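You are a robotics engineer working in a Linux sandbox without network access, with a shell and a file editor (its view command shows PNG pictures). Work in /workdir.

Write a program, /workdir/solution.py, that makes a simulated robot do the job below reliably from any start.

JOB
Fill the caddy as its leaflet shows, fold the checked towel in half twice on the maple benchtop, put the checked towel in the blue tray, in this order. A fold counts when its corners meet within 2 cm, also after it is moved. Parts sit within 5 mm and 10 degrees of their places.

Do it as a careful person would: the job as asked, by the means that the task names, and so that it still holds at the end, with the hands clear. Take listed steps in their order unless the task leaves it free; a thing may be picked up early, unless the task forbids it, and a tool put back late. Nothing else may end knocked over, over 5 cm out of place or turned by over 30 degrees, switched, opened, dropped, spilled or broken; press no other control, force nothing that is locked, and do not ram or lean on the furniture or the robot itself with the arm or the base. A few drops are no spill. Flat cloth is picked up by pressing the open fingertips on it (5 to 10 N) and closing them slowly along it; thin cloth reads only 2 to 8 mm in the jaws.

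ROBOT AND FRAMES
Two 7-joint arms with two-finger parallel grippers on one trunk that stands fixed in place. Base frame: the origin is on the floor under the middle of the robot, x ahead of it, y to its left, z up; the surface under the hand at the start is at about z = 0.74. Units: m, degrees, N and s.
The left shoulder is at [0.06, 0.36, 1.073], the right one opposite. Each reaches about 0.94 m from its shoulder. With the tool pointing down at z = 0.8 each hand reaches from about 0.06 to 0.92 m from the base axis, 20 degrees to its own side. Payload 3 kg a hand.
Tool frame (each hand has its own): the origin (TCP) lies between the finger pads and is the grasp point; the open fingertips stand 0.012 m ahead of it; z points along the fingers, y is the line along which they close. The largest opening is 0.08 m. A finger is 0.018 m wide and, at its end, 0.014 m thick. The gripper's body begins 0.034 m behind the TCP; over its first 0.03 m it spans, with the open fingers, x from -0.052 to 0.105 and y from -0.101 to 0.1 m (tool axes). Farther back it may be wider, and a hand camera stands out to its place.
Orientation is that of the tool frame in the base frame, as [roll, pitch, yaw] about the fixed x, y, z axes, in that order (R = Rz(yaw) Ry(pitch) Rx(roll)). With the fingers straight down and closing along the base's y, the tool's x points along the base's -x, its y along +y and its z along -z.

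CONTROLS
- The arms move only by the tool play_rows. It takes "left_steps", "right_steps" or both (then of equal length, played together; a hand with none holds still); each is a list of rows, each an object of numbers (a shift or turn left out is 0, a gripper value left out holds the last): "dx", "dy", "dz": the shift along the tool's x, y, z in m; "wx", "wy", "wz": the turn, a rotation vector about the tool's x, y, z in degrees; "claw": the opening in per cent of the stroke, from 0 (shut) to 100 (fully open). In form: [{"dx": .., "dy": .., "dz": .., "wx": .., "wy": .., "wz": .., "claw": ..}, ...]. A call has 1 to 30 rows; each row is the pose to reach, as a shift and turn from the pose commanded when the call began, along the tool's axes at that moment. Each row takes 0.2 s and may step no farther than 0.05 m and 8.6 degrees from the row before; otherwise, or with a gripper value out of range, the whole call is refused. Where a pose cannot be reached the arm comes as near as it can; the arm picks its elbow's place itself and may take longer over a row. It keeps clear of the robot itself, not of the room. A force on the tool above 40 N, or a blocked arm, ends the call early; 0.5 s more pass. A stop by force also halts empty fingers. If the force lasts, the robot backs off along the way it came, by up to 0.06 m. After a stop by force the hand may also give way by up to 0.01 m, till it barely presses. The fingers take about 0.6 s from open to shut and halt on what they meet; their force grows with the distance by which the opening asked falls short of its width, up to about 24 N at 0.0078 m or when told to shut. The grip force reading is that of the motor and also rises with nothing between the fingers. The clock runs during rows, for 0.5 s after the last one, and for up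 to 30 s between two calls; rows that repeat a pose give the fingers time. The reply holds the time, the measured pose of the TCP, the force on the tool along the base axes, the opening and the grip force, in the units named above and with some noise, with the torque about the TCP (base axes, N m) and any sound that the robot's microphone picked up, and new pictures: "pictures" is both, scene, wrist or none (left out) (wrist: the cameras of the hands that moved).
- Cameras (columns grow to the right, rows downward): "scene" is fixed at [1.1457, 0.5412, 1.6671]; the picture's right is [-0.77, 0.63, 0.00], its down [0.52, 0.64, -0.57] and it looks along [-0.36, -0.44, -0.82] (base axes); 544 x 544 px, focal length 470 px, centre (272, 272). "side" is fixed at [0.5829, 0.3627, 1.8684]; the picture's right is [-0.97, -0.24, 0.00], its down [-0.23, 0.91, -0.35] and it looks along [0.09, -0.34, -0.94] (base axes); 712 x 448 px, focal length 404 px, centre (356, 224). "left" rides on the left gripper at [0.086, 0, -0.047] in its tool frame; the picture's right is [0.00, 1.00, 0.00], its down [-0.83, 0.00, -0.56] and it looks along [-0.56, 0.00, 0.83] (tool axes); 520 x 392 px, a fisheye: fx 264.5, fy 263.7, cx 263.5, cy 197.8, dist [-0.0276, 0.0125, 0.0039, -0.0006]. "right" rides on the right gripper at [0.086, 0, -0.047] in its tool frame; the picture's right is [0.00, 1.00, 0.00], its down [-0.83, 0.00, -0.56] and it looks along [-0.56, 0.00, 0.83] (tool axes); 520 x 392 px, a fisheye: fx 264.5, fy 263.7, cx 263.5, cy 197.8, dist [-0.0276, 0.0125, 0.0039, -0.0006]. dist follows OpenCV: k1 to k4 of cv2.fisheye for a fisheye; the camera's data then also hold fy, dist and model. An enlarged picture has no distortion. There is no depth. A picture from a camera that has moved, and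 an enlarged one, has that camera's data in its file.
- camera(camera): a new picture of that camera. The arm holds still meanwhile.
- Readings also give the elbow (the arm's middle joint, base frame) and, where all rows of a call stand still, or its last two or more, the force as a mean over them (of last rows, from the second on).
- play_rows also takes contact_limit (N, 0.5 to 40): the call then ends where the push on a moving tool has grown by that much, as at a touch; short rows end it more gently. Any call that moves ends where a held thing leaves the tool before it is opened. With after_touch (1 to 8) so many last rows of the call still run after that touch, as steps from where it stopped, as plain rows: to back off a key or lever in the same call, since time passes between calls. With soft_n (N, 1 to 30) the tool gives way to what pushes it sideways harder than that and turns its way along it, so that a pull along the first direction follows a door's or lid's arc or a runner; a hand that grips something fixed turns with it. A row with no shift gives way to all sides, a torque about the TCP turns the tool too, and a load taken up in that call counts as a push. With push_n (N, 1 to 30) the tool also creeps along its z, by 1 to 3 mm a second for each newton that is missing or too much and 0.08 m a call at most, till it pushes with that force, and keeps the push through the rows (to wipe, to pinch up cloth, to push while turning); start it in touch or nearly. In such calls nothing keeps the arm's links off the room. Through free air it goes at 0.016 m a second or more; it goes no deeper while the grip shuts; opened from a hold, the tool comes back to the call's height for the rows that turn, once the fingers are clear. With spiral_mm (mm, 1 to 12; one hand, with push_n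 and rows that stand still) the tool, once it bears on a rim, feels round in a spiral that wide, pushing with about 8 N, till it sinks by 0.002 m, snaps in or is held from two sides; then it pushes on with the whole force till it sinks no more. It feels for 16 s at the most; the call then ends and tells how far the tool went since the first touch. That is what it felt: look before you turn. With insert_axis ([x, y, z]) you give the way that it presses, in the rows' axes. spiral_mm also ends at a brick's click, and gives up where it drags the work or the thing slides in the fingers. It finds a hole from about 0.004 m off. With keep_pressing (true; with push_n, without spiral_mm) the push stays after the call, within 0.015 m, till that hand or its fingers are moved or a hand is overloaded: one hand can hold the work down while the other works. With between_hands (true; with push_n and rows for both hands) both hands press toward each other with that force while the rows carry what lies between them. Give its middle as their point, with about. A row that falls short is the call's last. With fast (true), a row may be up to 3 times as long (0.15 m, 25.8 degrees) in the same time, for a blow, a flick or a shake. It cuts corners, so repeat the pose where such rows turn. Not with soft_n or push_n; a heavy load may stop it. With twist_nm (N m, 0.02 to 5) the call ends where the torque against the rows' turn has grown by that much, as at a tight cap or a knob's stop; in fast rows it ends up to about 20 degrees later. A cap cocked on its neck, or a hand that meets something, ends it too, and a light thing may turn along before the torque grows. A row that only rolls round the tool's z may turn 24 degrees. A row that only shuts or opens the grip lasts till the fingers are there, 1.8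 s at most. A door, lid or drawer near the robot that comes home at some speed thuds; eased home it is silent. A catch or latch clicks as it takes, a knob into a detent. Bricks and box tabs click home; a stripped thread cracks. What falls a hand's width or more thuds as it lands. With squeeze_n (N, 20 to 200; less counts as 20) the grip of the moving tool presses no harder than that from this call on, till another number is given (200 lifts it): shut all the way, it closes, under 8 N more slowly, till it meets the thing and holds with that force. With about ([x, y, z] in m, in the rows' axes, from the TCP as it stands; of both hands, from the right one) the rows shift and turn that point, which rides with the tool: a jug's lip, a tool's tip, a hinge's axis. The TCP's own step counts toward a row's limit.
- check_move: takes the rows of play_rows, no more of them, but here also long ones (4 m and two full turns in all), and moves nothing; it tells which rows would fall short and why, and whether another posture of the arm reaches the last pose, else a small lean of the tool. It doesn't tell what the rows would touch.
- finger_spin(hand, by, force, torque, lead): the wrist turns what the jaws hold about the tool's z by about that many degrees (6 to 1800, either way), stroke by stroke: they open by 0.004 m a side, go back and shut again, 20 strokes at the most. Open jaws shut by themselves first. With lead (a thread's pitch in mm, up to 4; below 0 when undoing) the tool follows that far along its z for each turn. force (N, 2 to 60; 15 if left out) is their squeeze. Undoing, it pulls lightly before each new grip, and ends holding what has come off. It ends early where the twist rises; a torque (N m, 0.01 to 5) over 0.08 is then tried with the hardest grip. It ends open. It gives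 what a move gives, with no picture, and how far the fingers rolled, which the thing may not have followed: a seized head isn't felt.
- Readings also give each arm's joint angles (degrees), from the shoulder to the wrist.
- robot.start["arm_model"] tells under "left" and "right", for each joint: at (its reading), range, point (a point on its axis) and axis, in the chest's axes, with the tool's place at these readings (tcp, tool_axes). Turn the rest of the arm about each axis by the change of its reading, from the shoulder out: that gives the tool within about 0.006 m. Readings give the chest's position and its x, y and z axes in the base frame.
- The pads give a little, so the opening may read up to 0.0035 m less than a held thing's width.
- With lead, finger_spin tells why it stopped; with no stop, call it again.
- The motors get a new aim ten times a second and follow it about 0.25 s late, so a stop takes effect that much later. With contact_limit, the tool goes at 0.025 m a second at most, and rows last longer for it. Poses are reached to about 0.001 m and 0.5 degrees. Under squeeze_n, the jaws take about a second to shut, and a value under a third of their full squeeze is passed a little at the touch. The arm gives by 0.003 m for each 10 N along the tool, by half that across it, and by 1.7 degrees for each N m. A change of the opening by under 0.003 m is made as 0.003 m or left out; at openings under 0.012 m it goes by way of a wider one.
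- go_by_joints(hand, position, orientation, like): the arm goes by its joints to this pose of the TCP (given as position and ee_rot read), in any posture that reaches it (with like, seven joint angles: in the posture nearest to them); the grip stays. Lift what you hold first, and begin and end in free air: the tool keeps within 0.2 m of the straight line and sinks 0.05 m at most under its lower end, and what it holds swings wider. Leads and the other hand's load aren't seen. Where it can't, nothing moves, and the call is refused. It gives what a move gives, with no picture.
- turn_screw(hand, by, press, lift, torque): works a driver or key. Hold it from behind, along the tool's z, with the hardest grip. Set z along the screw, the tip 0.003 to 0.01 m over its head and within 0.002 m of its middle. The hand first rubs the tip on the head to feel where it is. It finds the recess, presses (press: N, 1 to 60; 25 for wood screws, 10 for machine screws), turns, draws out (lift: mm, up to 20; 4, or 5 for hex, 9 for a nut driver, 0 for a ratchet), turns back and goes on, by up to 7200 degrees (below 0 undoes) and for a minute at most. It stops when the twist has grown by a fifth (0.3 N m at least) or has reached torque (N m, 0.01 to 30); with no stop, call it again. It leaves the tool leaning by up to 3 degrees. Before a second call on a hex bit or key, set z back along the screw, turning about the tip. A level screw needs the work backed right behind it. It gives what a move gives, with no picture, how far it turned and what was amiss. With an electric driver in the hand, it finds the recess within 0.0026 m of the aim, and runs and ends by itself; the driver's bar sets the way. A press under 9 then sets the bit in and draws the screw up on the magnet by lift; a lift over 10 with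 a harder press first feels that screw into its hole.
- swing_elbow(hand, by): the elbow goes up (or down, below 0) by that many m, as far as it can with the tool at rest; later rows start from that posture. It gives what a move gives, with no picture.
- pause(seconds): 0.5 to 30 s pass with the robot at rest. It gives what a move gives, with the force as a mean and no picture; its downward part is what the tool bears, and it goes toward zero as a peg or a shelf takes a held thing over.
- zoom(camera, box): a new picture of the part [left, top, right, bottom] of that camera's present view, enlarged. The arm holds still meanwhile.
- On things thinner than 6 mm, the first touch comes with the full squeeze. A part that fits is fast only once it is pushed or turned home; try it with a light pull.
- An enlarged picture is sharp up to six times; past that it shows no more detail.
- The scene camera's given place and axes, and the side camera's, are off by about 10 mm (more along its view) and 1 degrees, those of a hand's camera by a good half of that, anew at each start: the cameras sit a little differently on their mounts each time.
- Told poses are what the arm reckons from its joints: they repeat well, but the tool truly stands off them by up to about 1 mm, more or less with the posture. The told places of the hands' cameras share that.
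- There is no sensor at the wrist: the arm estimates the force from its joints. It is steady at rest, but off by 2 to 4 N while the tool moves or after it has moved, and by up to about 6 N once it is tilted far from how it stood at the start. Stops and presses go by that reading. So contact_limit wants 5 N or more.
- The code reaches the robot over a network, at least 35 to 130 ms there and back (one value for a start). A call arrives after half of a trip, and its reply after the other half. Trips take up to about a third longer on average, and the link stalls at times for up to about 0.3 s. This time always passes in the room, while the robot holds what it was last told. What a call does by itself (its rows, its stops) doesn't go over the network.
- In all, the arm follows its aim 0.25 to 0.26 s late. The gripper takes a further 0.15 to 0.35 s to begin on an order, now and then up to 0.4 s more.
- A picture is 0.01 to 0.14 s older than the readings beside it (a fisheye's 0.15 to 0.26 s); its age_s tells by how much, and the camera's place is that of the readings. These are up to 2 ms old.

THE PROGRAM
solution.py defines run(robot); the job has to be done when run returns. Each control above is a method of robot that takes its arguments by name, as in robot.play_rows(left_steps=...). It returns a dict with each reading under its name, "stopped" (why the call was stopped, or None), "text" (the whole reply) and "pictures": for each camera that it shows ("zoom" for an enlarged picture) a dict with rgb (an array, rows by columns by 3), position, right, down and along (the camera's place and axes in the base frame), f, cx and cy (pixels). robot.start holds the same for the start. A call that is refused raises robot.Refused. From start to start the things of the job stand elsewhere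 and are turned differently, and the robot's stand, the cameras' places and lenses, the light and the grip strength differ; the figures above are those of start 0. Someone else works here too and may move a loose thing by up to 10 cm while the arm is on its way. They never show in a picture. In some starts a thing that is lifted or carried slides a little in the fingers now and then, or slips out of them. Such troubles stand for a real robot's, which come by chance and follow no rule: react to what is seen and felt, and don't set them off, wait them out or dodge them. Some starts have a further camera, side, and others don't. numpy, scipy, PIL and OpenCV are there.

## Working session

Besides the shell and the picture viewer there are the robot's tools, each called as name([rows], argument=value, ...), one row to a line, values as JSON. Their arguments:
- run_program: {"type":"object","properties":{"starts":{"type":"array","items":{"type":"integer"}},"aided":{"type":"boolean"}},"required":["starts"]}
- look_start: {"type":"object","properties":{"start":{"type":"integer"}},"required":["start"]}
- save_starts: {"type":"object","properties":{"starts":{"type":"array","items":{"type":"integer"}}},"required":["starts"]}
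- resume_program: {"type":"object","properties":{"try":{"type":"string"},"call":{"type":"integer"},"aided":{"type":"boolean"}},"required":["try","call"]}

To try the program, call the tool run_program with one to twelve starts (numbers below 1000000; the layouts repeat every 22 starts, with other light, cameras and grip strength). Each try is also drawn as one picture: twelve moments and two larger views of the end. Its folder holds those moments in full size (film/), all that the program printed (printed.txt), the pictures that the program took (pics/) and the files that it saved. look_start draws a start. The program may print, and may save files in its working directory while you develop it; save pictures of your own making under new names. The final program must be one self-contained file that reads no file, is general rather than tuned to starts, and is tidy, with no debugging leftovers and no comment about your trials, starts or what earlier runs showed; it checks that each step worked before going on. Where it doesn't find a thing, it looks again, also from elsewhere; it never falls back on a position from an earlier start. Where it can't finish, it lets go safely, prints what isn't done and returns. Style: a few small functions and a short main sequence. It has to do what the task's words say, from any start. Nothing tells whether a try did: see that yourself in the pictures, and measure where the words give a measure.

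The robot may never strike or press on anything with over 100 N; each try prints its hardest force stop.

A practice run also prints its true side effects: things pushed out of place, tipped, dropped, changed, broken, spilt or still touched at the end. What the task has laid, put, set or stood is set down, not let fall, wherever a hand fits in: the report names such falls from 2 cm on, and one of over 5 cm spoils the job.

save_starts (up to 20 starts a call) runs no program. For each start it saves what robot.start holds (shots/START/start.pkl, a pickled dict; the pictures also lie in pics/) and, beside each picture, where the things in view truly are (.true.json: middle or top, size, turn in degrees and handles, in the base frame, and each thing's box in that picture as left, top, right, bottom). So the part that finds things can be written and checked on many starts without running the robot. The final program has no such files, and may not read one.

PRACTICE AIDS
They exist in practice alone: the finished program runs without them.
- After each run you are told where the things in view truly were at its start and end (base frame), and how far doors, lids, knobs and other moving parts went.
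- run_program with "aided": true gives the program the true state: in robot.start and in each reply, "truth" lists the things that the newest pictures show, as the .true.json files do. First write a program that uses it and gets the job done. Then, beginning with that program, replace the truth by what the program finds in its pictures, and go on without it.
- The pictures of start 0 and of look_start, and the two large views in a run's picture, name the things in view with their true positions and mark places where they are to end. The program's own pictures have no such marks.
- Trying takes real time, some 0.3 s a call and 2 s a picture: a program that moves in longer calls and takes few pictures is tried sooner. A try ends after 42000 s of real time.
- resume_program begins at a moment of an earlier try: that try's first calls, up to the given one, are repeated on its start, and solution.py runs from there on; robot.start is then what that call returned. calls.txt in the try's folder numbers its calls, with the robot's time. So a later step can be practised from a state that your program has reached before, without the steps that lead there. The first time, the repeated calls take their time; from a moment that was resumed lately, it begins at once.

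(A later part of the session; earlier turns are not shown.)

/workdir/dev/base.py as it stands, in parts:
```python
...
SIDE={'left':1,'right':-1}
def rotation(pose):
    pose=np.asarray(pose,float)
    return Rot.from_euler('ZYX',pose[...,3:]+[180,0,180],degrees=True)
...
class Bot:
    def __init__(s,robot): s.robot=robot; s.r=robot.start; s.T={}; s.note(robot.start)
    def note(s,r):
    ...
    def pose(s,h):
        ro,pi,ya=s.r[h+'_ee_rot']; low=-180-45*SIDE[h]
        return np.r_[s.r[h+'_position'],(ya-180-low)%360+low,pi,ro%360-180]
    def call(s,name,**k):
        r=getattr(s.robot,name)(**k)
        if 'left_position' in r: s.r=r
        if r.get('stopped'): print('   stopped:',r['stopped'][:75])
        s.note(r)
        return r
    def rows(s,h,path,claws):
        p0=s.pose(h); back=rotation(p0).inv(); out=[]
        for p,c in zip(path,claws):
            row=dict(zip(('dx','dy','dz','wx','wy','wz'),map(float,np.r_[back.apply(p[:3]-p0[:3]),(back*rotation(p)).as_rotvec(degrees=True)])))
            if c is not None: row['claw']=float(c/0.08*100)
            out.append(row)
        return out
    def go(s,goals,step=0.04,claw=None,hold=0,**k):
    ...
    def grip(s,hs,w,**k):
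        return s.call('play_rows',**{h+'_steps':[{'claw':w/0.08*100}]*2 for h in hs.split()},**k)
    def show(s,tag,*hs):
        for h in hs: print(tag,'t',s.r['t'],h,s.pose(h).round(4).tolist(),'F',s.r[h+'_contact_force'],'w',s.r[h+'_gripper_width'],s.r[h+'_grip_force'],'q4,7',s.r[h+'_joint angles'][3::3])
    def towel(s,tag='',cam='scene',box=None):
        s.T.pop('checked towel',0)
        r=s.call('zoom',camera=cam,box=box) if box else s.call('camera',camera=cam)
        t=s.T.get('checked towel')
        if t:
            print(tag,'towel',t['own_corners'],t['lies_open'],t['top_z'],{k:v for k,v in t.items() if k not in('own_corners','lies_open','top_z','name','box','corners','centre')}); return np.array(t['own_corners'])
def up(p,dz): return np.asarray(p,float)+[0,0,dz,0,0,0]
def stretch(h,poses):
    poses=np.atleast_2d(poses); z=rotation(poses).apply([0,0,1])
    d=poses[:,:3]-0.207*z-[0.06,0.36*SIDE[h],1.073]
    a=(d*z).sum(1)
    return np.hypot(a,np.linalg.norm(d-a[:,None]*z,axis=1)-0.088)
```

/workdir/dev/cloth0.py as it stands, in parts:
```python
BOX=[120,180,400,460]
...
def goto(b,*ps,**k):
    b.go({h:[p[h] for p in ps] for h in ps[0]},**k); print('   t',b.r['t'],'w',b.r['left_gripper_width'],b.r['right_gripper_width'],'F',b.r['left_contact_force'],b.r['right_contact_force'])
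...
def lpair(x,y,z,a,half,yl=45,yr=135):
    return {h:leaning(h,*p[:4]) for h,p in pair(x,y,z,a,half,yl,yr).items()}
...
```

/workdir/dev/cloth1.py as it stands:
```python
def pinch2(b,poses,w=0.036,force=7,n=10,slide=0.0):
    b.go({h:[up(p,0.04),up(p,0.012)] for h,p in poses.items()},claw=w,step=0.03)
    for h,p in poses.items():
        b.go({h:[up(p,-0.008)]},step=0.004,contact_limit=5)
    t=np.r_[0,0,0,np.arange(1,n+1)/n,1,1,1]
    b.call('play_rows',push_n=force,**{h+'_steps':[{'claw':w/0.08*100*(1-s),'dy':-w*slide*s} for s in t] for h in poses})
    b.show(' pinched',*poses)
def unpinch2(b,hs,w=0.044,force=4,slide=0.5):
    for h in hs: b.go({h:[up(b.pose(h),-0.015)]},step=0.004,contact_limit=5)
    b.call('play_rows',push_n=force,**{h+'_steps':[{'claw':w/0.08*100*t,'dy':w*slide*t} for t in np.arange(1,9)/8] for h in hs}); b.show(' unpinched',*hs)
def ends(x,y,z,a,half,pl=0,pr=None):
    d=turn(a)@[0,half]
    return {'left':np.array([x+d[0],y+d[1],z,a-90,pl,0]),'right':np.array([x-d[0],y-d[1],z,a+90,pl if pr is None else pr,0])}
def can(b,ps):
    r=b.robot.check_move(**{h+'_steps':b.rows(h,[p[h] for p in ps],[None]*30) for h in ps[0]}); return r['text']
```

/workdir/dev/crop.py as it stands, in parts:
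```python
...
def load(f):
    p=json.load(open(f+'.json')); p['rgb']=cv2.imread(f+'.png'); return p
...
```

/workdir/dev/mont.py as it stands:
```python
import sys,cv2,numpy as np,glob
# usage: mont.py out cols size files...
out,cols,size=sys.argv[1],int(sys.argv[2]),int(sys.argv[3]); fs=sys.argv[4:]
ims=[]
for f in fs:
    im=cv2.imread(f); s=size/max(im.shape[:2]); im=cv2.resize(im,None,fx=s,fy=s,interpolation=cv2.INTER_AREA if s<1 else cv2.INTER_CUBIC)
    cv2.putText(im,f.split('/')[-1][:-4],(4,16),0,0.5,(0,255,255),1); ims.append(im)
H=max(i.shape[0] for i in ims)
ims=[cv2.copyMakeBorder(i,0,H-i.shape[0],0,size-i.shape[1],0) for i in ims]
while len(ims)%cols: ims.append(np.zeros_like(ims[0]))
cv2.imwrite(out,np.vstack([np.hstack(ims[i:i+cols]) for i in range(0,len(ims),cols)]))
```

View /workdir/view/m.png

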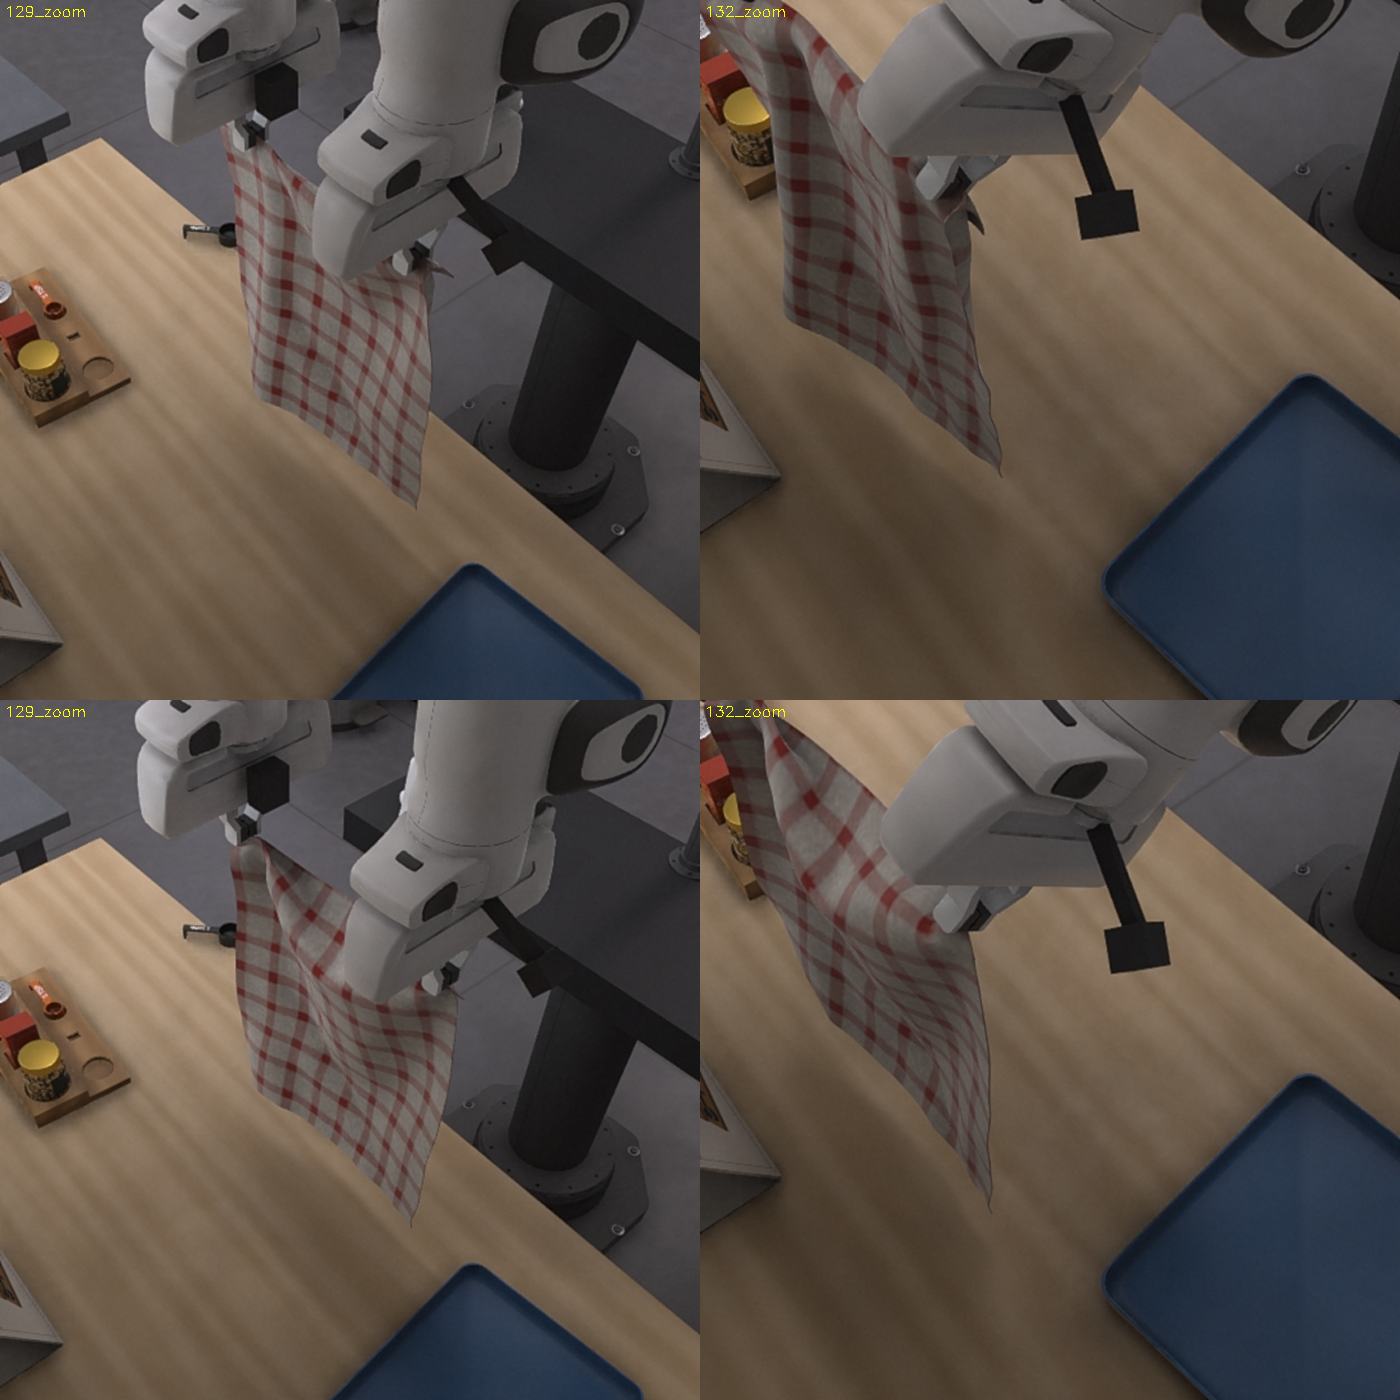

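```bash
cd /workdir
python - <<'E'
s=open('dev/base.py').read()
s=s.replace("def __init__(s,robot): s.robot=robot;","def __init__(s,robot): s.aim={}; s.robot=robot;")
s=s.replace("""        return np.r_[s.r[h+'_position'],(ya-180-low)%360+low,pi,ro%360-180]
""","""        p=np.r_[s.r[h+'_position'],(ya-180-low)%360+low,pi,ro%360-180]
        if h in s.aim and (rotation(s.aim[h]).inv()*rotation(p)).magnitude()<0.035: p[3:]=s.aim[h][3:]
        return p
""")
s=s.replace("back=rotation(p0).inv(); out=[]","back=Rot.from_euler('xyz',s.r[h+'_ee_rot'],degrees=True).inv(); out=[]; s.aim[h]=np.array(path[-1],float)")
open('dev/base.py','w').write(s)
E
cat >> dev/cloth1.py <<'E'
def face(h,x,y,z,tilt,spin=0): return np.array([x,y,z,-90*SIDE[h],spin,-tilt*SIDE[h]])
E
cat > dev/e21.py <<'E'
def run(robot):
    b=Bot(robot); t0=time.time(); S=0.016; h='right'
    c=b.towel('0','scene',BOX); y0=max(c[0,1],c[1,1])+0.012; y1=c[3,1]-0.016
    goto(b,{'left':[0.5,0.35,0.95,-90,0,0],'right':face(h,0.48,y0,0.748,90)},claw=0.04)
    goto(b,{h:face(h,0.516,y0,0.746,90)},step=0.01)
    b.grip(h,0); b.show('grip',h); b.towel('1','scene',BOX)
    m=(y0+y1)/2; r=(y1-y0)/2
    arc=lambda a:face(h,0.516,m-r*np.cos(np.radians(a)),0.75+0.022*a/180+0.8*r*np.sin(np.radians(a)),90,-a)
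    for a0 in (0,45,90,135):
        b.go({h:[arc(a) for a in np.arange(a0+7.5,a0+46,7.5)]}); b.show('arc',h)
        b.towel('2','scene',BOX)
    b.call('camera',camera='right')
    b.grip(h,0.012)
    goto(b,{h:b.pose(h)+[-0.035,0,0.0,0,0,0]},step=0.008)
    b.towel('6','scene',BOX); b.call('camera',camera='right')
    print(time.time()-t0,b.r['t'])
E
cat dev/base.py dev/cloth0.py dev/cloth1.py dev/e21.py > solution.py; tail -3 runs/025_start0/calls.txt
```

```text
149 221.6 s zoom
150 221.8 s camera
151 221.9 s camera
```

resume_program(try="025_start0", call=151, aided=true)

```text
start 0: the program ran to its end; ended at 240 s after 18 calls; force stops 0; side effects: none; picture: runs/026_start0/film.png
truly, at the start (base frame, m): seasoning caddy middle [0.854, -0.351, 0.753], turned -96.0 degrees; wholegrain mustard pot middle [0.711, -0.284, 0.778], turned -96.0 degrees; cayenne tin middle [0.701, -0.11, 0.779], turned -48.0 degrees; cornstarch shaker middle [0.715, -0.362, 0.783], turned -67.0 degrees; small salt shaker middle [0.79, -0.112, 0.774], turned -52.0 degrees; tablespoon scoop middle [0.592, -0.322, 0.75], turned -74.0 degrees; teaspoon scoop middle [0.576, -0.168, 0.748], turned -74.0 degrees; checked towel middle [0.767, 0.066, 0.745], its own corners [[0.588, 0.21, 0.744], [0.809, 0.107, 0.763], [0.916, -0.11, 0.741], [0.9, 0.207, 0.741]], 65% lying open; maple benchtop top [0.93, 0.0, 0.74], turned -90.0 degrees; linen tray top [0.786, 0.396, 0.744], turned -85.0 degrees; blue tray middle [0.786, 0.396, 0.75], turned -85.0 degrees
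truly, at the end (base frame, m): seasoning caddy middle [0.854, -0.351, 0.753], turned -96.0 degrees; wholegrain mustard pot middle [0.891, -0.264, 0.784], turned -88.0 degrees; cayenne tin middle [0.887, -0.328, 0.785], turned -95.0 degrees; cornstarch shaker middle [0.882, -0.389, 0.789], turned -65.0 degrees; small salt shaker middle [0.875, -0.454, 0.78], turned -45.0 degrees; tablespoon scoop middle [0.542, -0.371, 0.75], turned -48.0 degrees; teaspoon scoop middle [0.81, -0.409, 0.754], turned -95.0 degrees; checked towel middle [0.584, 0.133, 0.745], its own corners [[0.506, 0.211, 0.734], [0.503, 0.214, 0.735], [0.516, 0.207, 0.695], [0.516, 0.21, 0.739]], 27% lying open; maple benchtop top [0.93, 0.0, 0.74], turned -90.0 degrees; linen tray top [0.786, 0.396, 0.744], turned -85.0 degrees; blue tray middle [0.786, 0.396, 0.75], turned -85.0 degrees
0 towel [[0.519, -0.104, 0.746], [0.516, -0.097, 0.746], [0.516, 0.204, 0.696], [0.516, 0.208, 0.741]] 0.49 0.756 {}
   t 225.7 w 0.0399 0.0399 F [0.8, -0.7, -2.0] [-0.8, -0.7, 2.9]
   t 227.1 w 0.0399 0.0399 F [0.4, -0.6, -1.9] [1.4, -0.8, 0.4]
grip t 228.8 right [0.5165, -0.0855, 0.7464, 90.0, 0.0, 90.0] F [2.1, -0.9, 0.5] w 0.0026 23.8 q4,7 [130.8, 94.7]
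1 towel [[0.521, -0.103, 0.747], [0.514, -0.104, 0.747], [0.515, 0.203, 0.696], [0.516, 0.208, 0.741]] 0.51 0.756 {}
arc t 230.7 right [0.5162, -0.0443, 0.8342, 90.0, -45.0, 90.0] F [0.3, 1.4, 1.4] w 0.0026 24.2 q4,7 [134.7, 42.2]
2 towel [[0.52, -0.056, 0.847], [0.511, -0.058, 0.85], [0.502, 0.204, 0.702], [0.516, 0.208, 0.741]] 0.48 0.85 {}
arc t 232.6 right [0.5165, 0.0537, 0.871, 90.0, -90.0, 90.0] F [0.4, -0.5, 1.7] w 0.0026 23.5 q4,7 [123.7, -13.9]
2 towel [[0.521, 0.054, 0.888], [0.513, 0.059, 0.893], [0.512, 0.206, 0.696], [0.516, 0.208, 0.741]] 0.35 0.895 {}
arc t 234.5 right [0.5154, 0.152, 0.8441, 90.0, -135.0, 90.0] F [-0.2, -1.2, 1.3] w 0.0026 23.9 q4,7 [104.9, -66.9]
2 towel [[0.52, 0.164, 0.855], [0.515, 0.171, 0.857], [0.515, 0.207, 0.695], [0.516, 0.209, 0.741]] 0.27 0.865 {}
arc t 236.4 right [0.5167, 0.1912, 0.7724, 90.0, -180.0, 90.0] F [1.5, 0.7, 2.5] w 0.0026 23.9 q4,7 [89.7, -113.5]
2 towel [[0.521, 0.207, 0.772], [0.515, 0.215, 0.767], [0.516, 0.207, 0.695], [0.516, 0.209, 0.741]] 0.25 0.778 {}
   t 239.4 w 0.0399 0.0125 F [0.8, -0.7, -0.6] [2.7, 1.0, 1.8]
6 towel [[0.506, 0.211, 0.734], [0.503, 0.214, 0.735], [0.516, 0.207, 0.695], [0.516, 0.21, 0.739]] 0.27 0.778 {}
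60.60910105705261 239.4
```

```bash
cd /workdir; ls runs/026_start0/pics | grep png | tr '\n' ' '; python dev/mont.py view/m.png 3 520 $(ls runs/026_start0/pics/*.png | tail -n +2 | head -9)
```

```text
186_left.png 187_zoom.png 191_zoom.png 193_zoom.png 195_zoom.png 198_zoom.png 200_zoom.png 201_right.png 204_zoom.png 205_right.png 
```

View /workdir/view/m.png

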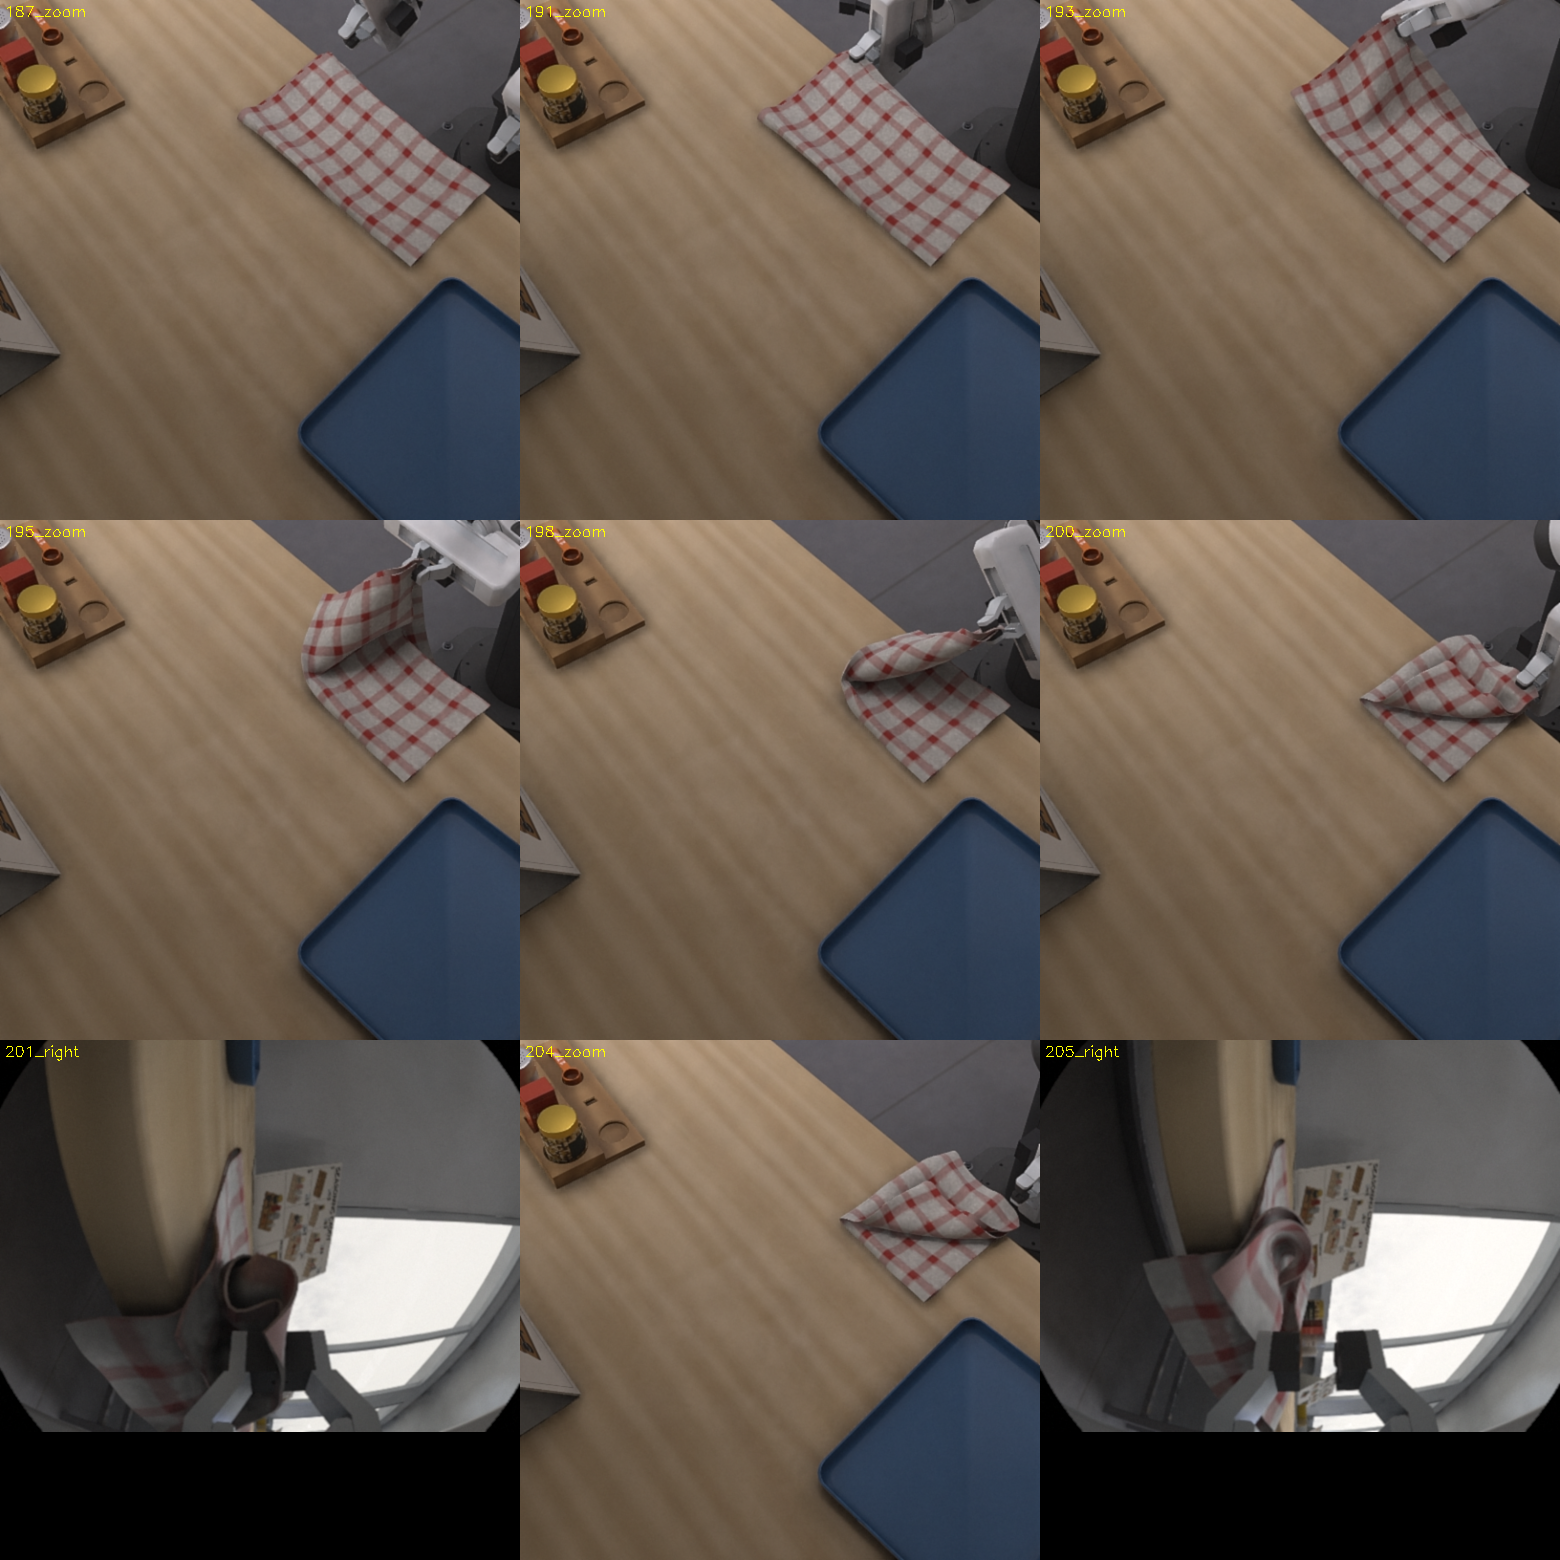

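```bash
cd /workdir; cat > dev/e22.py <<'E'
def run(robot):
    b=Bot(robot); t0=time.time(); h='right'; y0=b.pose(h)[1]; y1=0.192
    w=0.040; L=np.array([0.678,-0.100+0.028-w/2,0.756,-180,0,0])
    goto(b,{'left':[0.62,0.1,0.95,-135,0,0]},{'left':up(L,0.10)}); b.call('camera',camera='left')
    b.go({'left':[up(L,0.012)]},claw=w,step=0.03); b.call('camera',camera='left')
    b.go({'left':[up(L,-0.008)]},step=0.004,contact_limit=5); b.show('touch','left')
    t=np.r_[0,0,0,np.arange(1,11)/10,1,1,1]
    b.call('play_rows',push_n=6,left_steps=[{'claw':w/0.08*100*(1-s),'dy':-w*0.5*s} for s in t]); b.show('pinched','left')
    b.towel('1','scene',BOX); b.call('camera',camera='left')
    yl=b.pose('left')[1]
    m=(y0+y1)/2; r=(y1-y0)/2
    def arc(a):
        s,c=np.sin(np.radians(a)),np.cos(np.radians(a))
        return {'right':face(h,0.516,m-r*c,0.75+0.022*a/180+0.8*r*s,90,-a),'left':np.array([0.678,m-(m-yl)*c,0.76+0.02*a/180+0.8*(m-yl)*s,-180,0,max(a-90,0)/90*25])}
    for a0 in (0,45,90,135):
        goto(b,*[arc(a) for a in np.arange(a0+7.5,a0+46,7.5)])
        b.towel('2','scene',BOX); b.call('camera',camera='left')
    b.call('camera',camera='right')
    b.grip('left right',0.02); b.call('camera',camera='left')
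    goto(b,{h:b.pose(h)+[-0.035,0,0.0,0,0,0],'left':b.pose('left')+[0,0.03,0.02,0,0,0]},step=0.008)
    goto(b,{'left':[0.6,0.25,0.9,-180,0,0]})
    b.towel('6','scene',BOX); b.call('camera',camera='right'); b.call('camera',camera='left')
    print(time.time()-t0,b.r['t'])
E
cat dev/base.py dev/cloth0.py dev/cloth1.py dev/e22.py > solution.py; sed -n '150,158p' runs/026_start0/calls.txt
```

```text
150 221.8 s camera
151 221.9 s camera
152 222.0 s zoom
153 225.7 s play_rows
154 227.1 s play_rows
155 228.8 s play_rows
156 228.9 s zoom
157 230.7 s play_rows
158 230.8 s zoom
```

resume_program(try="026_start0", call=155, aided=true)

```text
start 0: the program ran to its end; ended at 254 s after 28 calls; force stops 0; side effects: none; picture: runs/027_start0/film.png
truly, at the start (base frame, m): seasoning caddy middle [0.854, -0.351, 0.753], turned -96.0 degrees; wholegrain mustard pot middle [0.711, -0.284, 0.778], turned -96.0 degrees; cayenne tin middle [0.701, -0.11, 0.779], turned -48.0 degrees; cornstarch shaker middle [0.715, -0.362, 0.783], turned -67.0 degrees; small salt shaker middle [0.79, -0.112, 0.774], turned -52.0 degrees; tablespoon scoop middle [0.592, -0.322, 0.75], turned -74.0 degrees; teaspoon scoop middle [0.576, -0.168, 0.748], turned -74.0 degrees; checked towel middle [0.767, 0.066, 0.745], its own corners [[0.588, 0.21, 0.744], [0.809, 0.107, 0.763], [0.916, -0.11, 0.741], [0.9, 0.207, 0.741]], 65% lying open; maple benchtop top [0.93, 0.0, 0.74], turned -90.0 degrees; linen tray top [0.786, 0.396, 0.744], turned -85.0 degrees; blue tray middle [0.786, 0.396, 0.75], turned -85.0 degrees
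truly, at the end (base frame, m): seasoning caddy middle [0.854, -0.351, 0.753], turned -96.0 degrees; wholegrain mustard pot middle [0.891, -0.264, 0.784], turned -88.0 degrees; cayenne tin middle [0.887, -0.328, 0.785], turned -95.0 degrees; cornstarch shaker middle [0.882, -0.389, 0.789], turned -65.0 degrees; small salt shaker middle [0.875, -0.454, 0.78], turned -45.0 degrees; tablespoon scoop middle [0.542, -0.371, 0.75], turned -48.0 degrees; teaspoon scoop middle [0.81, -0.409, 0.754], turned -95.0 degrees; checked towel middle [0.597, 0.145, 0.744], its own corners [[0.516, 0.229, 0.735], [0.511, 0.225, 0.733], [0.513, 0.202, 0.698], [0.519, 0.206, 0.741]], 27% lying open; maple benchtop top [0.93, 0.0, 0.74], turned -90.0 degrees; linen tray top [0.786, 0.396, 0.744], turned -85.0 degrees; blue tray middle [0.786, 0.396, 0.75], turned -85.0 degrees
   t 232.0 w 0.0399 0.0026 F [0.1, -0.8, -0.9] [0.3, 0.2, 1.8]
   stopped: stopped in row 4 (left hand): the force on the tool changed by as much as w
touch t 234.8 left [0.6784, -0.0919, 0.7612, -180.0, 0.0, 0.0] F [0.7, -1.2, -0.8] w 0.0399 0.0 q4,7 [61.3, -136.8]
pinched t 238.6 left [0.6793, -0.0738, 0.7571, -180.0, 0.0, 0.0] F [0.4, -2.4, 5.7] w 0.0066 8.6 q4,7 [66.3, -137.8]
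1 towel [[0.521, -0.103, 0.747], [0.514, -0.104, 0.747], [0.509, 0.202, 0.702], [0.521, 0.205, 0.744]] 0.5 0.761 {}
   t 240.9 w 0.002 0.0026 F [0.1, -0.9, -1.4] [-0.9, -0.1, 1.1]
2 towel [[0.52, -0.057, 0.848], [0.511, -0.059, 0.851], [0.503, 0.203, 0.704], [0.521, 0.205, 0.744]] 0.45 0.851 {}
   t 242.9 w 0.002 0.0026 F [0.2, -0.3, -1.6] [0.0, 0.6, 0.8]
2 towel [[0.52, 0.054, 0.888], [0.513, 0.059, 0.893], [0.51, 0.203, 0.701], [0.521, 0.206, 0.744]] 0.3 0.895 {}
   t 245.7 w 0.002 0.0026 F [0.9, -1.2, 0.5] [0.4, -0.2, 2.6]
2 towel [[0.521, 0.164, 0.857], [0.515, 0.172, 0.857], [0.51, 0.203, 0.7], [0.521, 0.206, 0.744]] 0.26 0.865 {}
   t 248.5 w 0.002 0.0026 F [-0.5, -2.1, 1.2] [0.6, -0.6, 1.4]
2 towel [[0.52, 0.207, 0.771], [0.514, 0.215, 0.766], [0.512, 0.202, 0.698], [0.519, 0.206, 0.743]] 0.25 0.779 {}
   t 251.8 w 0.0198 0.0198 F [0.1, -1.2, -1.3] [-0.2, 1.2, 1.9]
   t 253.2 w 0.0198 0.0198 F [0.7, -1.3, -2.1] [-0.9, 1.2, 1.7]
6 towel [[0.516, 0.229, 0.735], [0.511, 0.225, 0.733], [0.513, 0.202, 0.698], [0.519, 0.206, 0.741]] 0.27 0.775 {}
119.00574994087219 253.2
```

```bash
cd /workdir; ls runs/027_start0/pics | grep png | tr '\n' ' '; python dev/mont.py view/m.png 4 440 $(ls runs/027_start0/pics/*.png | tail -n 16)
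```

```text
193_left.png 195_left.png 199_zoom.png 200_left.png 202_zoom.png 203_left.png 205_zoom.png 206_left.png 208_zoom.png 209_left.png 212_zoom.png 213_left.png 214_right.png 216_left.png 219_zoom.png 220_right.png 221_left.png 
```

View /workdir/view/m.png

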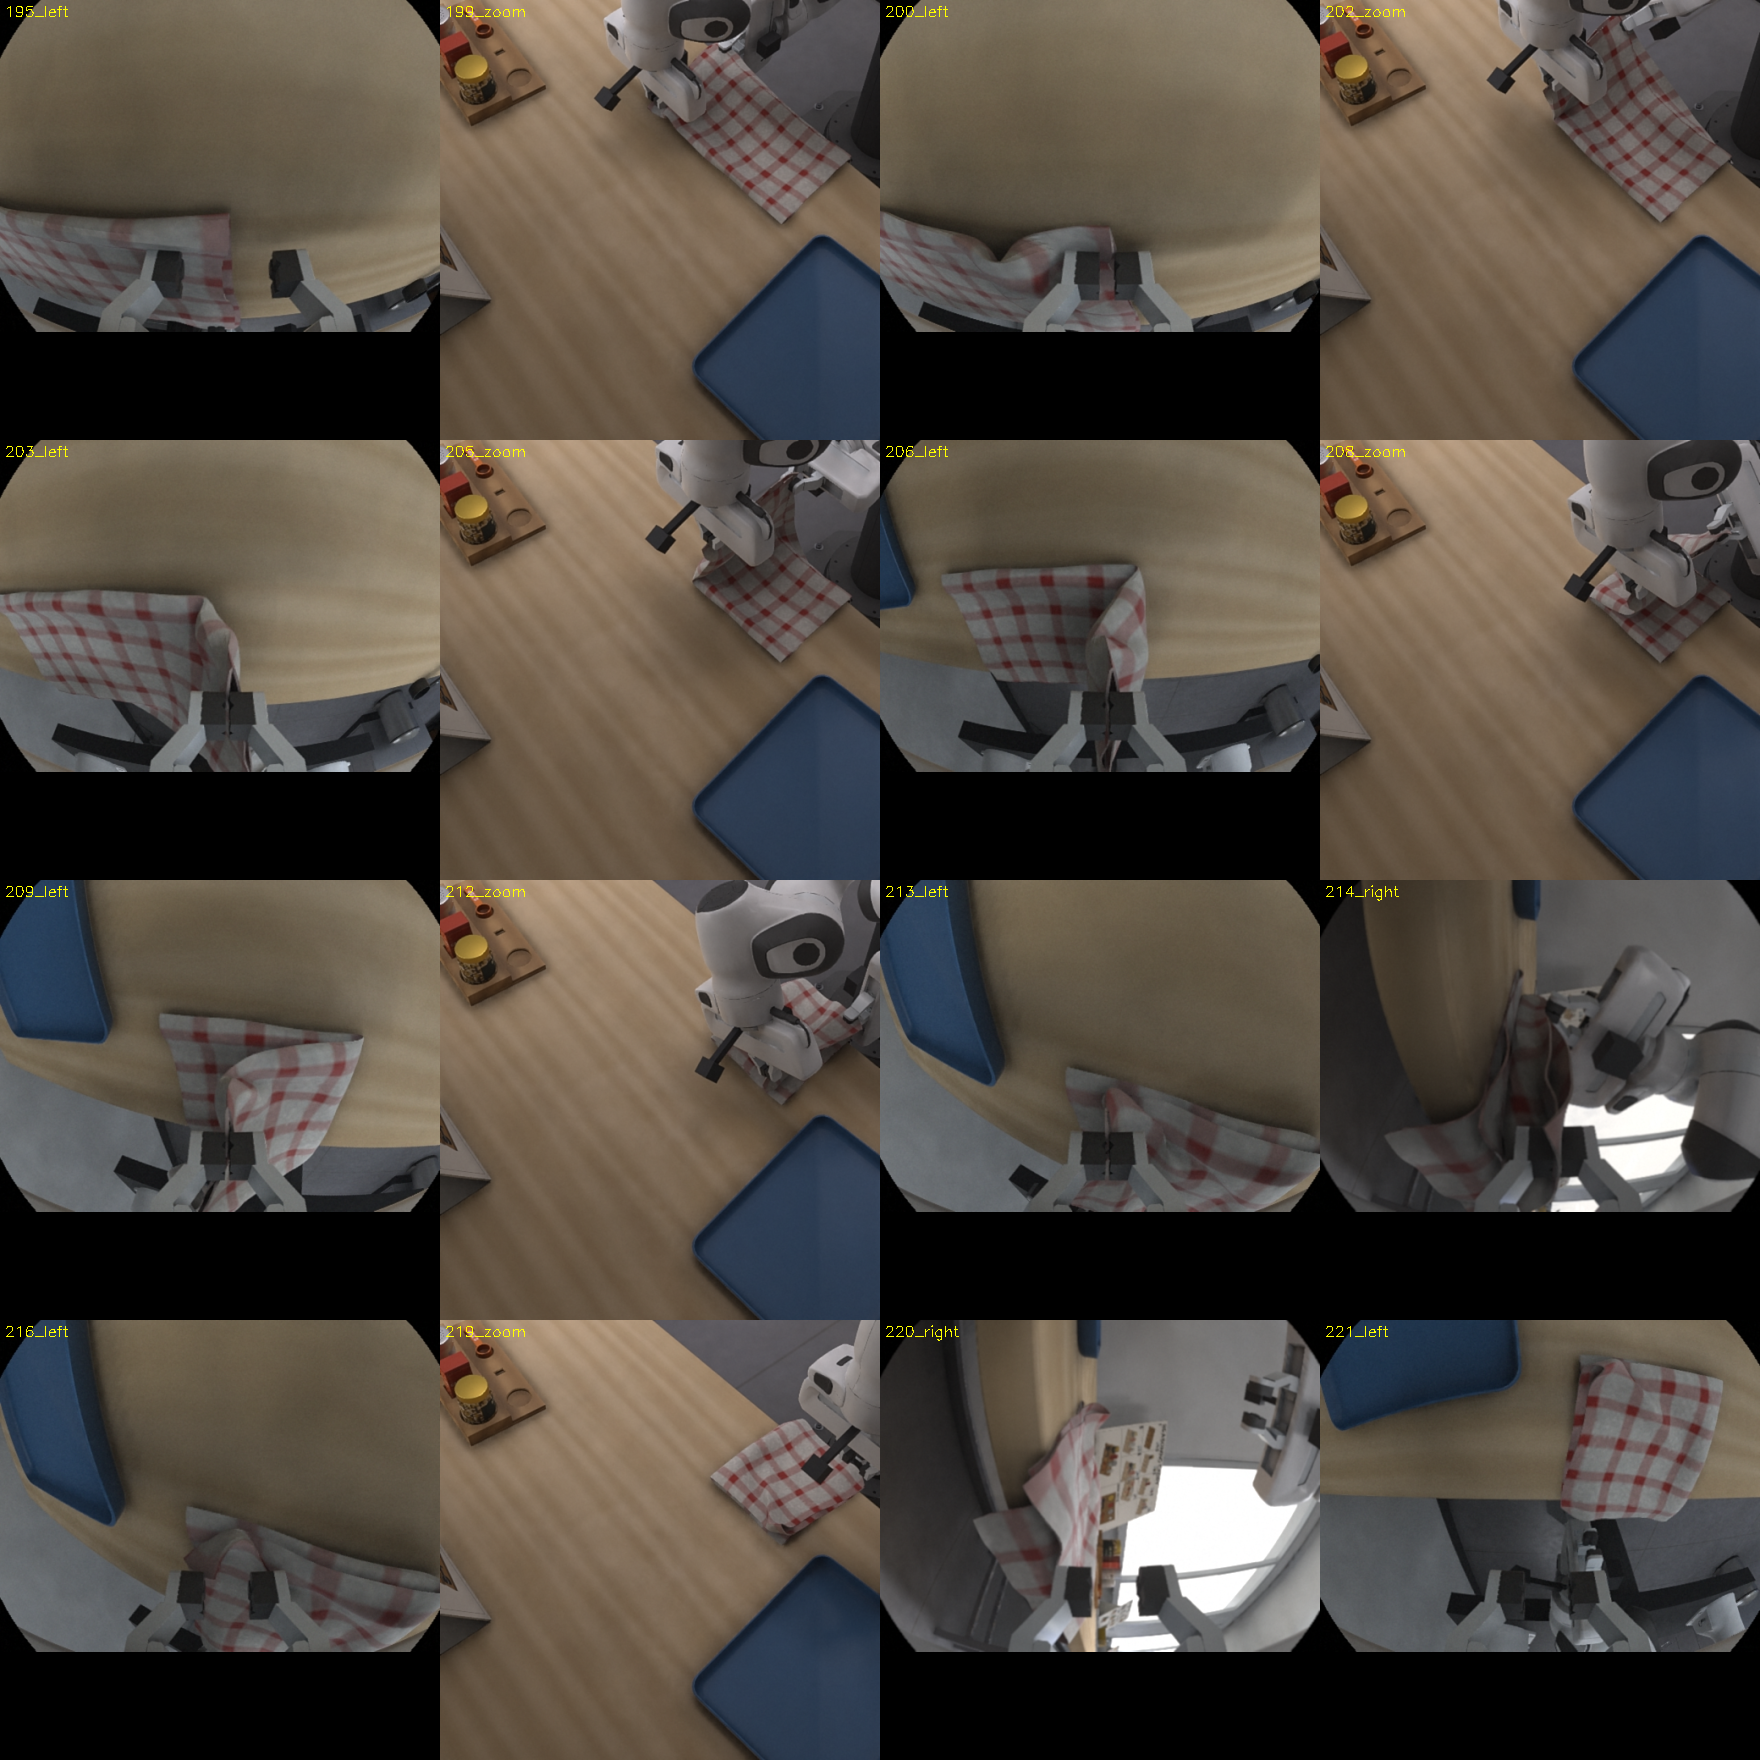

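```bash
cd /workdir
python - <<'E'
import json,numpy as np
def turn(a):
    c,s=np.cos(np.radians(a)),np.sin(np.radians(a)); return np.array([[c,-s],[s,c]])
for s in range(22):
    T={t['name']:t for t in json.load(open(f'shots/{s}/pics/000_scene.true.json'))['things']}
    o=[]
    for n in('blue tray','seasoning caddy'):
        t=T[n]; c=np.array([[1,1],[1,-1],[-1,-1],[-1,1]])*np.array(t['size'][:2])/2@turn(t['yaw']).T+t['centre'][:2]
        c=c[np.argsort(c[:,1]*(1 if 'tray' in n else -1))[:2]]; o.append((t['centre'][:2],t['yaw'],c.round(3).tolist()))
    print(s,*o)
E
cat > dev/e23.py <<'E'
def run(robot):
    b=Bot(robot); t0=time.time(); S,D=0.042,0.032
    b.go({'left':[[0.5,0.45,1.0,-180,0,0]]})
    c=b.towel('0','scene',BOX)
    R=np.array([c[0,0]+S,c[0,1]-D,0.753,0,0,0])
    b.go({'right':[up(R,0.1)]}); pinch2(b,{'right':R})
    goto(b,{'right':up(R,0.025)},{'right':[0.625,0.10,0.785,15,0,0]},step=0.015)
    c=b.towel('1','scene',BOX)
    d=c[3,:2]-c[0,:2]; a=np.degrees(np.arctan2(d[1],d[0])); print('a',a)
    L=np.r_[c[3,:2]+turn(a)@[-S,-D],0.753,a-180,0,0]
    while stretch('left',up(L,-0.005))[0]>0.712: L[4]-=1
    print(L,stretch('left',L))
    b.go({'left':[up(L,0.1)]}); b.call('camera',camera='left'); pinch2(b,{'left':L})
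    b.towel('1','scene',BOX); b.call('camera',camera='left')
    H=0.154-S; Y=0.045
    P=lambda x,y,z,a:lpair(x,y,z,a,H,-90,90)
    goto(b,{h:up(b.pose(h),0.04) for h in SIDE},step=0.02)
    goto(b,P(0.70,0.10,0.90,-60),P(0.66,0.06,1.05,-30),P(0.60,Y,1.14,0),step=0.02)
    b.towel('3','scene',[120,40,480,400])
    goto(b,P(0.48,Y,1.12,0),P(0.48,Y,0.93,0),step=0.03)
    goto(b,P(0.62,Y,0.90,0),P(0.76,Y,0.83,0),P(0.815,Y,0.78,0),step=0.02)
    b.towel('4','scene',BOX); b.call('camera',camera='right');b.call('camera',camera='left')
    print(time.time()-t0,b.r['t'])
E
cat dev/base.py dev/cloth0.py dev/cloth1.py dev/e23.py > solution.py
```

```text
0 ([0.786, 0.396], -85.0, [[0.659, 0.267], [0.933, 0.291]]) ([0.854, -0.351], -96.0, [[0.8, -0.215], [0.935, -0.229]])Traceback (most recent call last):
  File "<stdin>", line 8, in <module>
KeyError: 'blue tray'
```

resume_program(try="006_start0", call=87, aided=true)

```text
start 0: the program ran to its end; ended at 163 s after 23 calls; force stops 0; side effects: side towel is still touched; picture: runs/028_start0/film.png
truly, at the start (base frame, m): seasoning caddy middle [0.854, -0.351, 0.753], turned -96.0 degrees; wholegrain mustard pot middle [0.711, -0.284, 0.778], turned -96.0 degrees; cayenne tin middle [0.701, -0.11, 0.779], turned -48.0 degrees; cornstarch shaker middle [0.715, -0.362, 0.783], turned -67.0 degrees; small salt shaker middle [0.79, -0.112, 0.774], turned -52.0 degrees; tablespoon scoop middle [0.592, -0.322, 0.75], turned -74.0 degrees; teaspoon scoop middle [0.576, -0.168, 0.748], turned -74.0 degrees; checked towel middle [0.767, 0.066, 0.745], its own corners [[0.588, 0.21, 0.744], [0.809, 0.107, 0.763], [0.916, -0.11, 0.741], [0.9, 0.207, 0.741]], 65% lying open; maple benchtop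 top [0.93, 0.0, 0.74], turned -90.0 degrees; linen tray top [0.786, 0.396, 0.744], turned -85.0 degrees; blue tray middle [0.786, 0.396, 0.75], turned -85.0 degrees
truly, at the end (base frame, m): seasoning caddy middle [0.854, -0.351, 0.753], turned -96.0 degrees; wholegrain mustard pot middle [0.891, -0.264, 0.784], turned -88.0 degrees; cayenne tin middle [0.887, -0.328, 0.785], turned -95.0 degrees; cornstarch shaker middle [0.882, -0.389, 0.789], turned -65.0 degrees; small salt shaker middle [0.875, -0.454, 0.78], turned -45.0 degrees; tablespoon scoop middle [0.542, -0.371, 0.75], turned -48.0 degrees; teaspoon scoop middle [0.81, -0.409, 0.754], turned -95.0 degrees; checked towel middle [0.681, 0.051, 0.744], its own corners [[0.796, -0.104, 0.76], [0.509, -0.105, 0.726], [0.508, 0.212, 0.726], [0.802, 0.178, 0.794]], 81% lying open; maple benchtop top [0.93, 0.0, 0.74], turned -90.0 degrees; linen tray top [0.786, 0.396, 0.744], turned -85.0 degrees; blue tray middle [0.786, 0.396, 0.75], turned -85.0 degrees; seasoning leaflet middle [1.156, -0.165, 0.873], turned -93.0 degrees
0 towel [[0.588, 0.21, 0.744], [0.809, 0.107, 0.763], [0.916, -0.11, 0.741], [0.9, 0.207, 0.741]] 0.65 0.763 {}
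   stopped: stopped in row 6 (right hand): the force on the tool changed by as much as 
 pinched t 132.8 right [0.6309, 0.1797, 0.7537, 0.0, 0.0, 0.0] F [-2.0, 1.6, 7.5] w 0.0023 24.2 q4,7 [48.1, 44.1]
   t 135.0 w 0.0799 0.0023 F [0.7, -0.7, -1.1] [-0.2, 0.2, 0.7]
1 towel [[0.582, 0.113, 0.765], [0.805, 0.116, 0.755], [0.916, -0.111, 0.741], [0.852, 0.239, 0.741]] 0.57 0.782 {}
a 25.01689347810002
[   0.82747264    0.19224095    0.753      -154.98310652    0.
    0.        ] [0.70668655]
   stopped: stopped in row 5 (left hand): the force on the tool changed by as much as w
 pinched t 147.7 left [0.8286, 0.1923, 0.7541, -154.9831, 0.0, 0.0] F [-0.5, -0.7, 6.8] w 0.0017 17.7 q4,7 [46.8, -134.1]
1 towel [[0.581, 0.111, 0.763], [0.804, 0.122, 0.754], [0.917, -0.116, 0.741], [0.831, 0.215, 0.769]] 0.55 0.782 {}
   t 149.2 w 0.0017 0.0023 F [-0.2, -0.1, -0.6] [-0.5, 1.6, -0.8]
   t 155.4 w 0.0017 0.0023 F [-0.9, 0.2, -1.6] [-1.3, 1.8, -2.6]
3 towel [[0.578, -0.108, 1.124], [0.589, -0.07, 0.796], [0.659, 0.195, 0.799], [0.587, 0.175, 1.155]] 0.13 1.155 {}
   t 158.4 w 0.0017 0.0023 F [1.2, -0.6, -0.4] [-1.3, 1.0, 0.3]
   t 163.2 w 0.0017 0.0023 F [0.4, 0.5, -0.8] [-0.1, -0.2, -0.4]
4 towel [[0.796, -0.104, 0.76], [0.509, -0.105, 0.726], [0.507, 0.212, 0.727], [0.802, 0.178, 0.794]] 0.81 0.794 {}
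139.2118673324585 163.2
```

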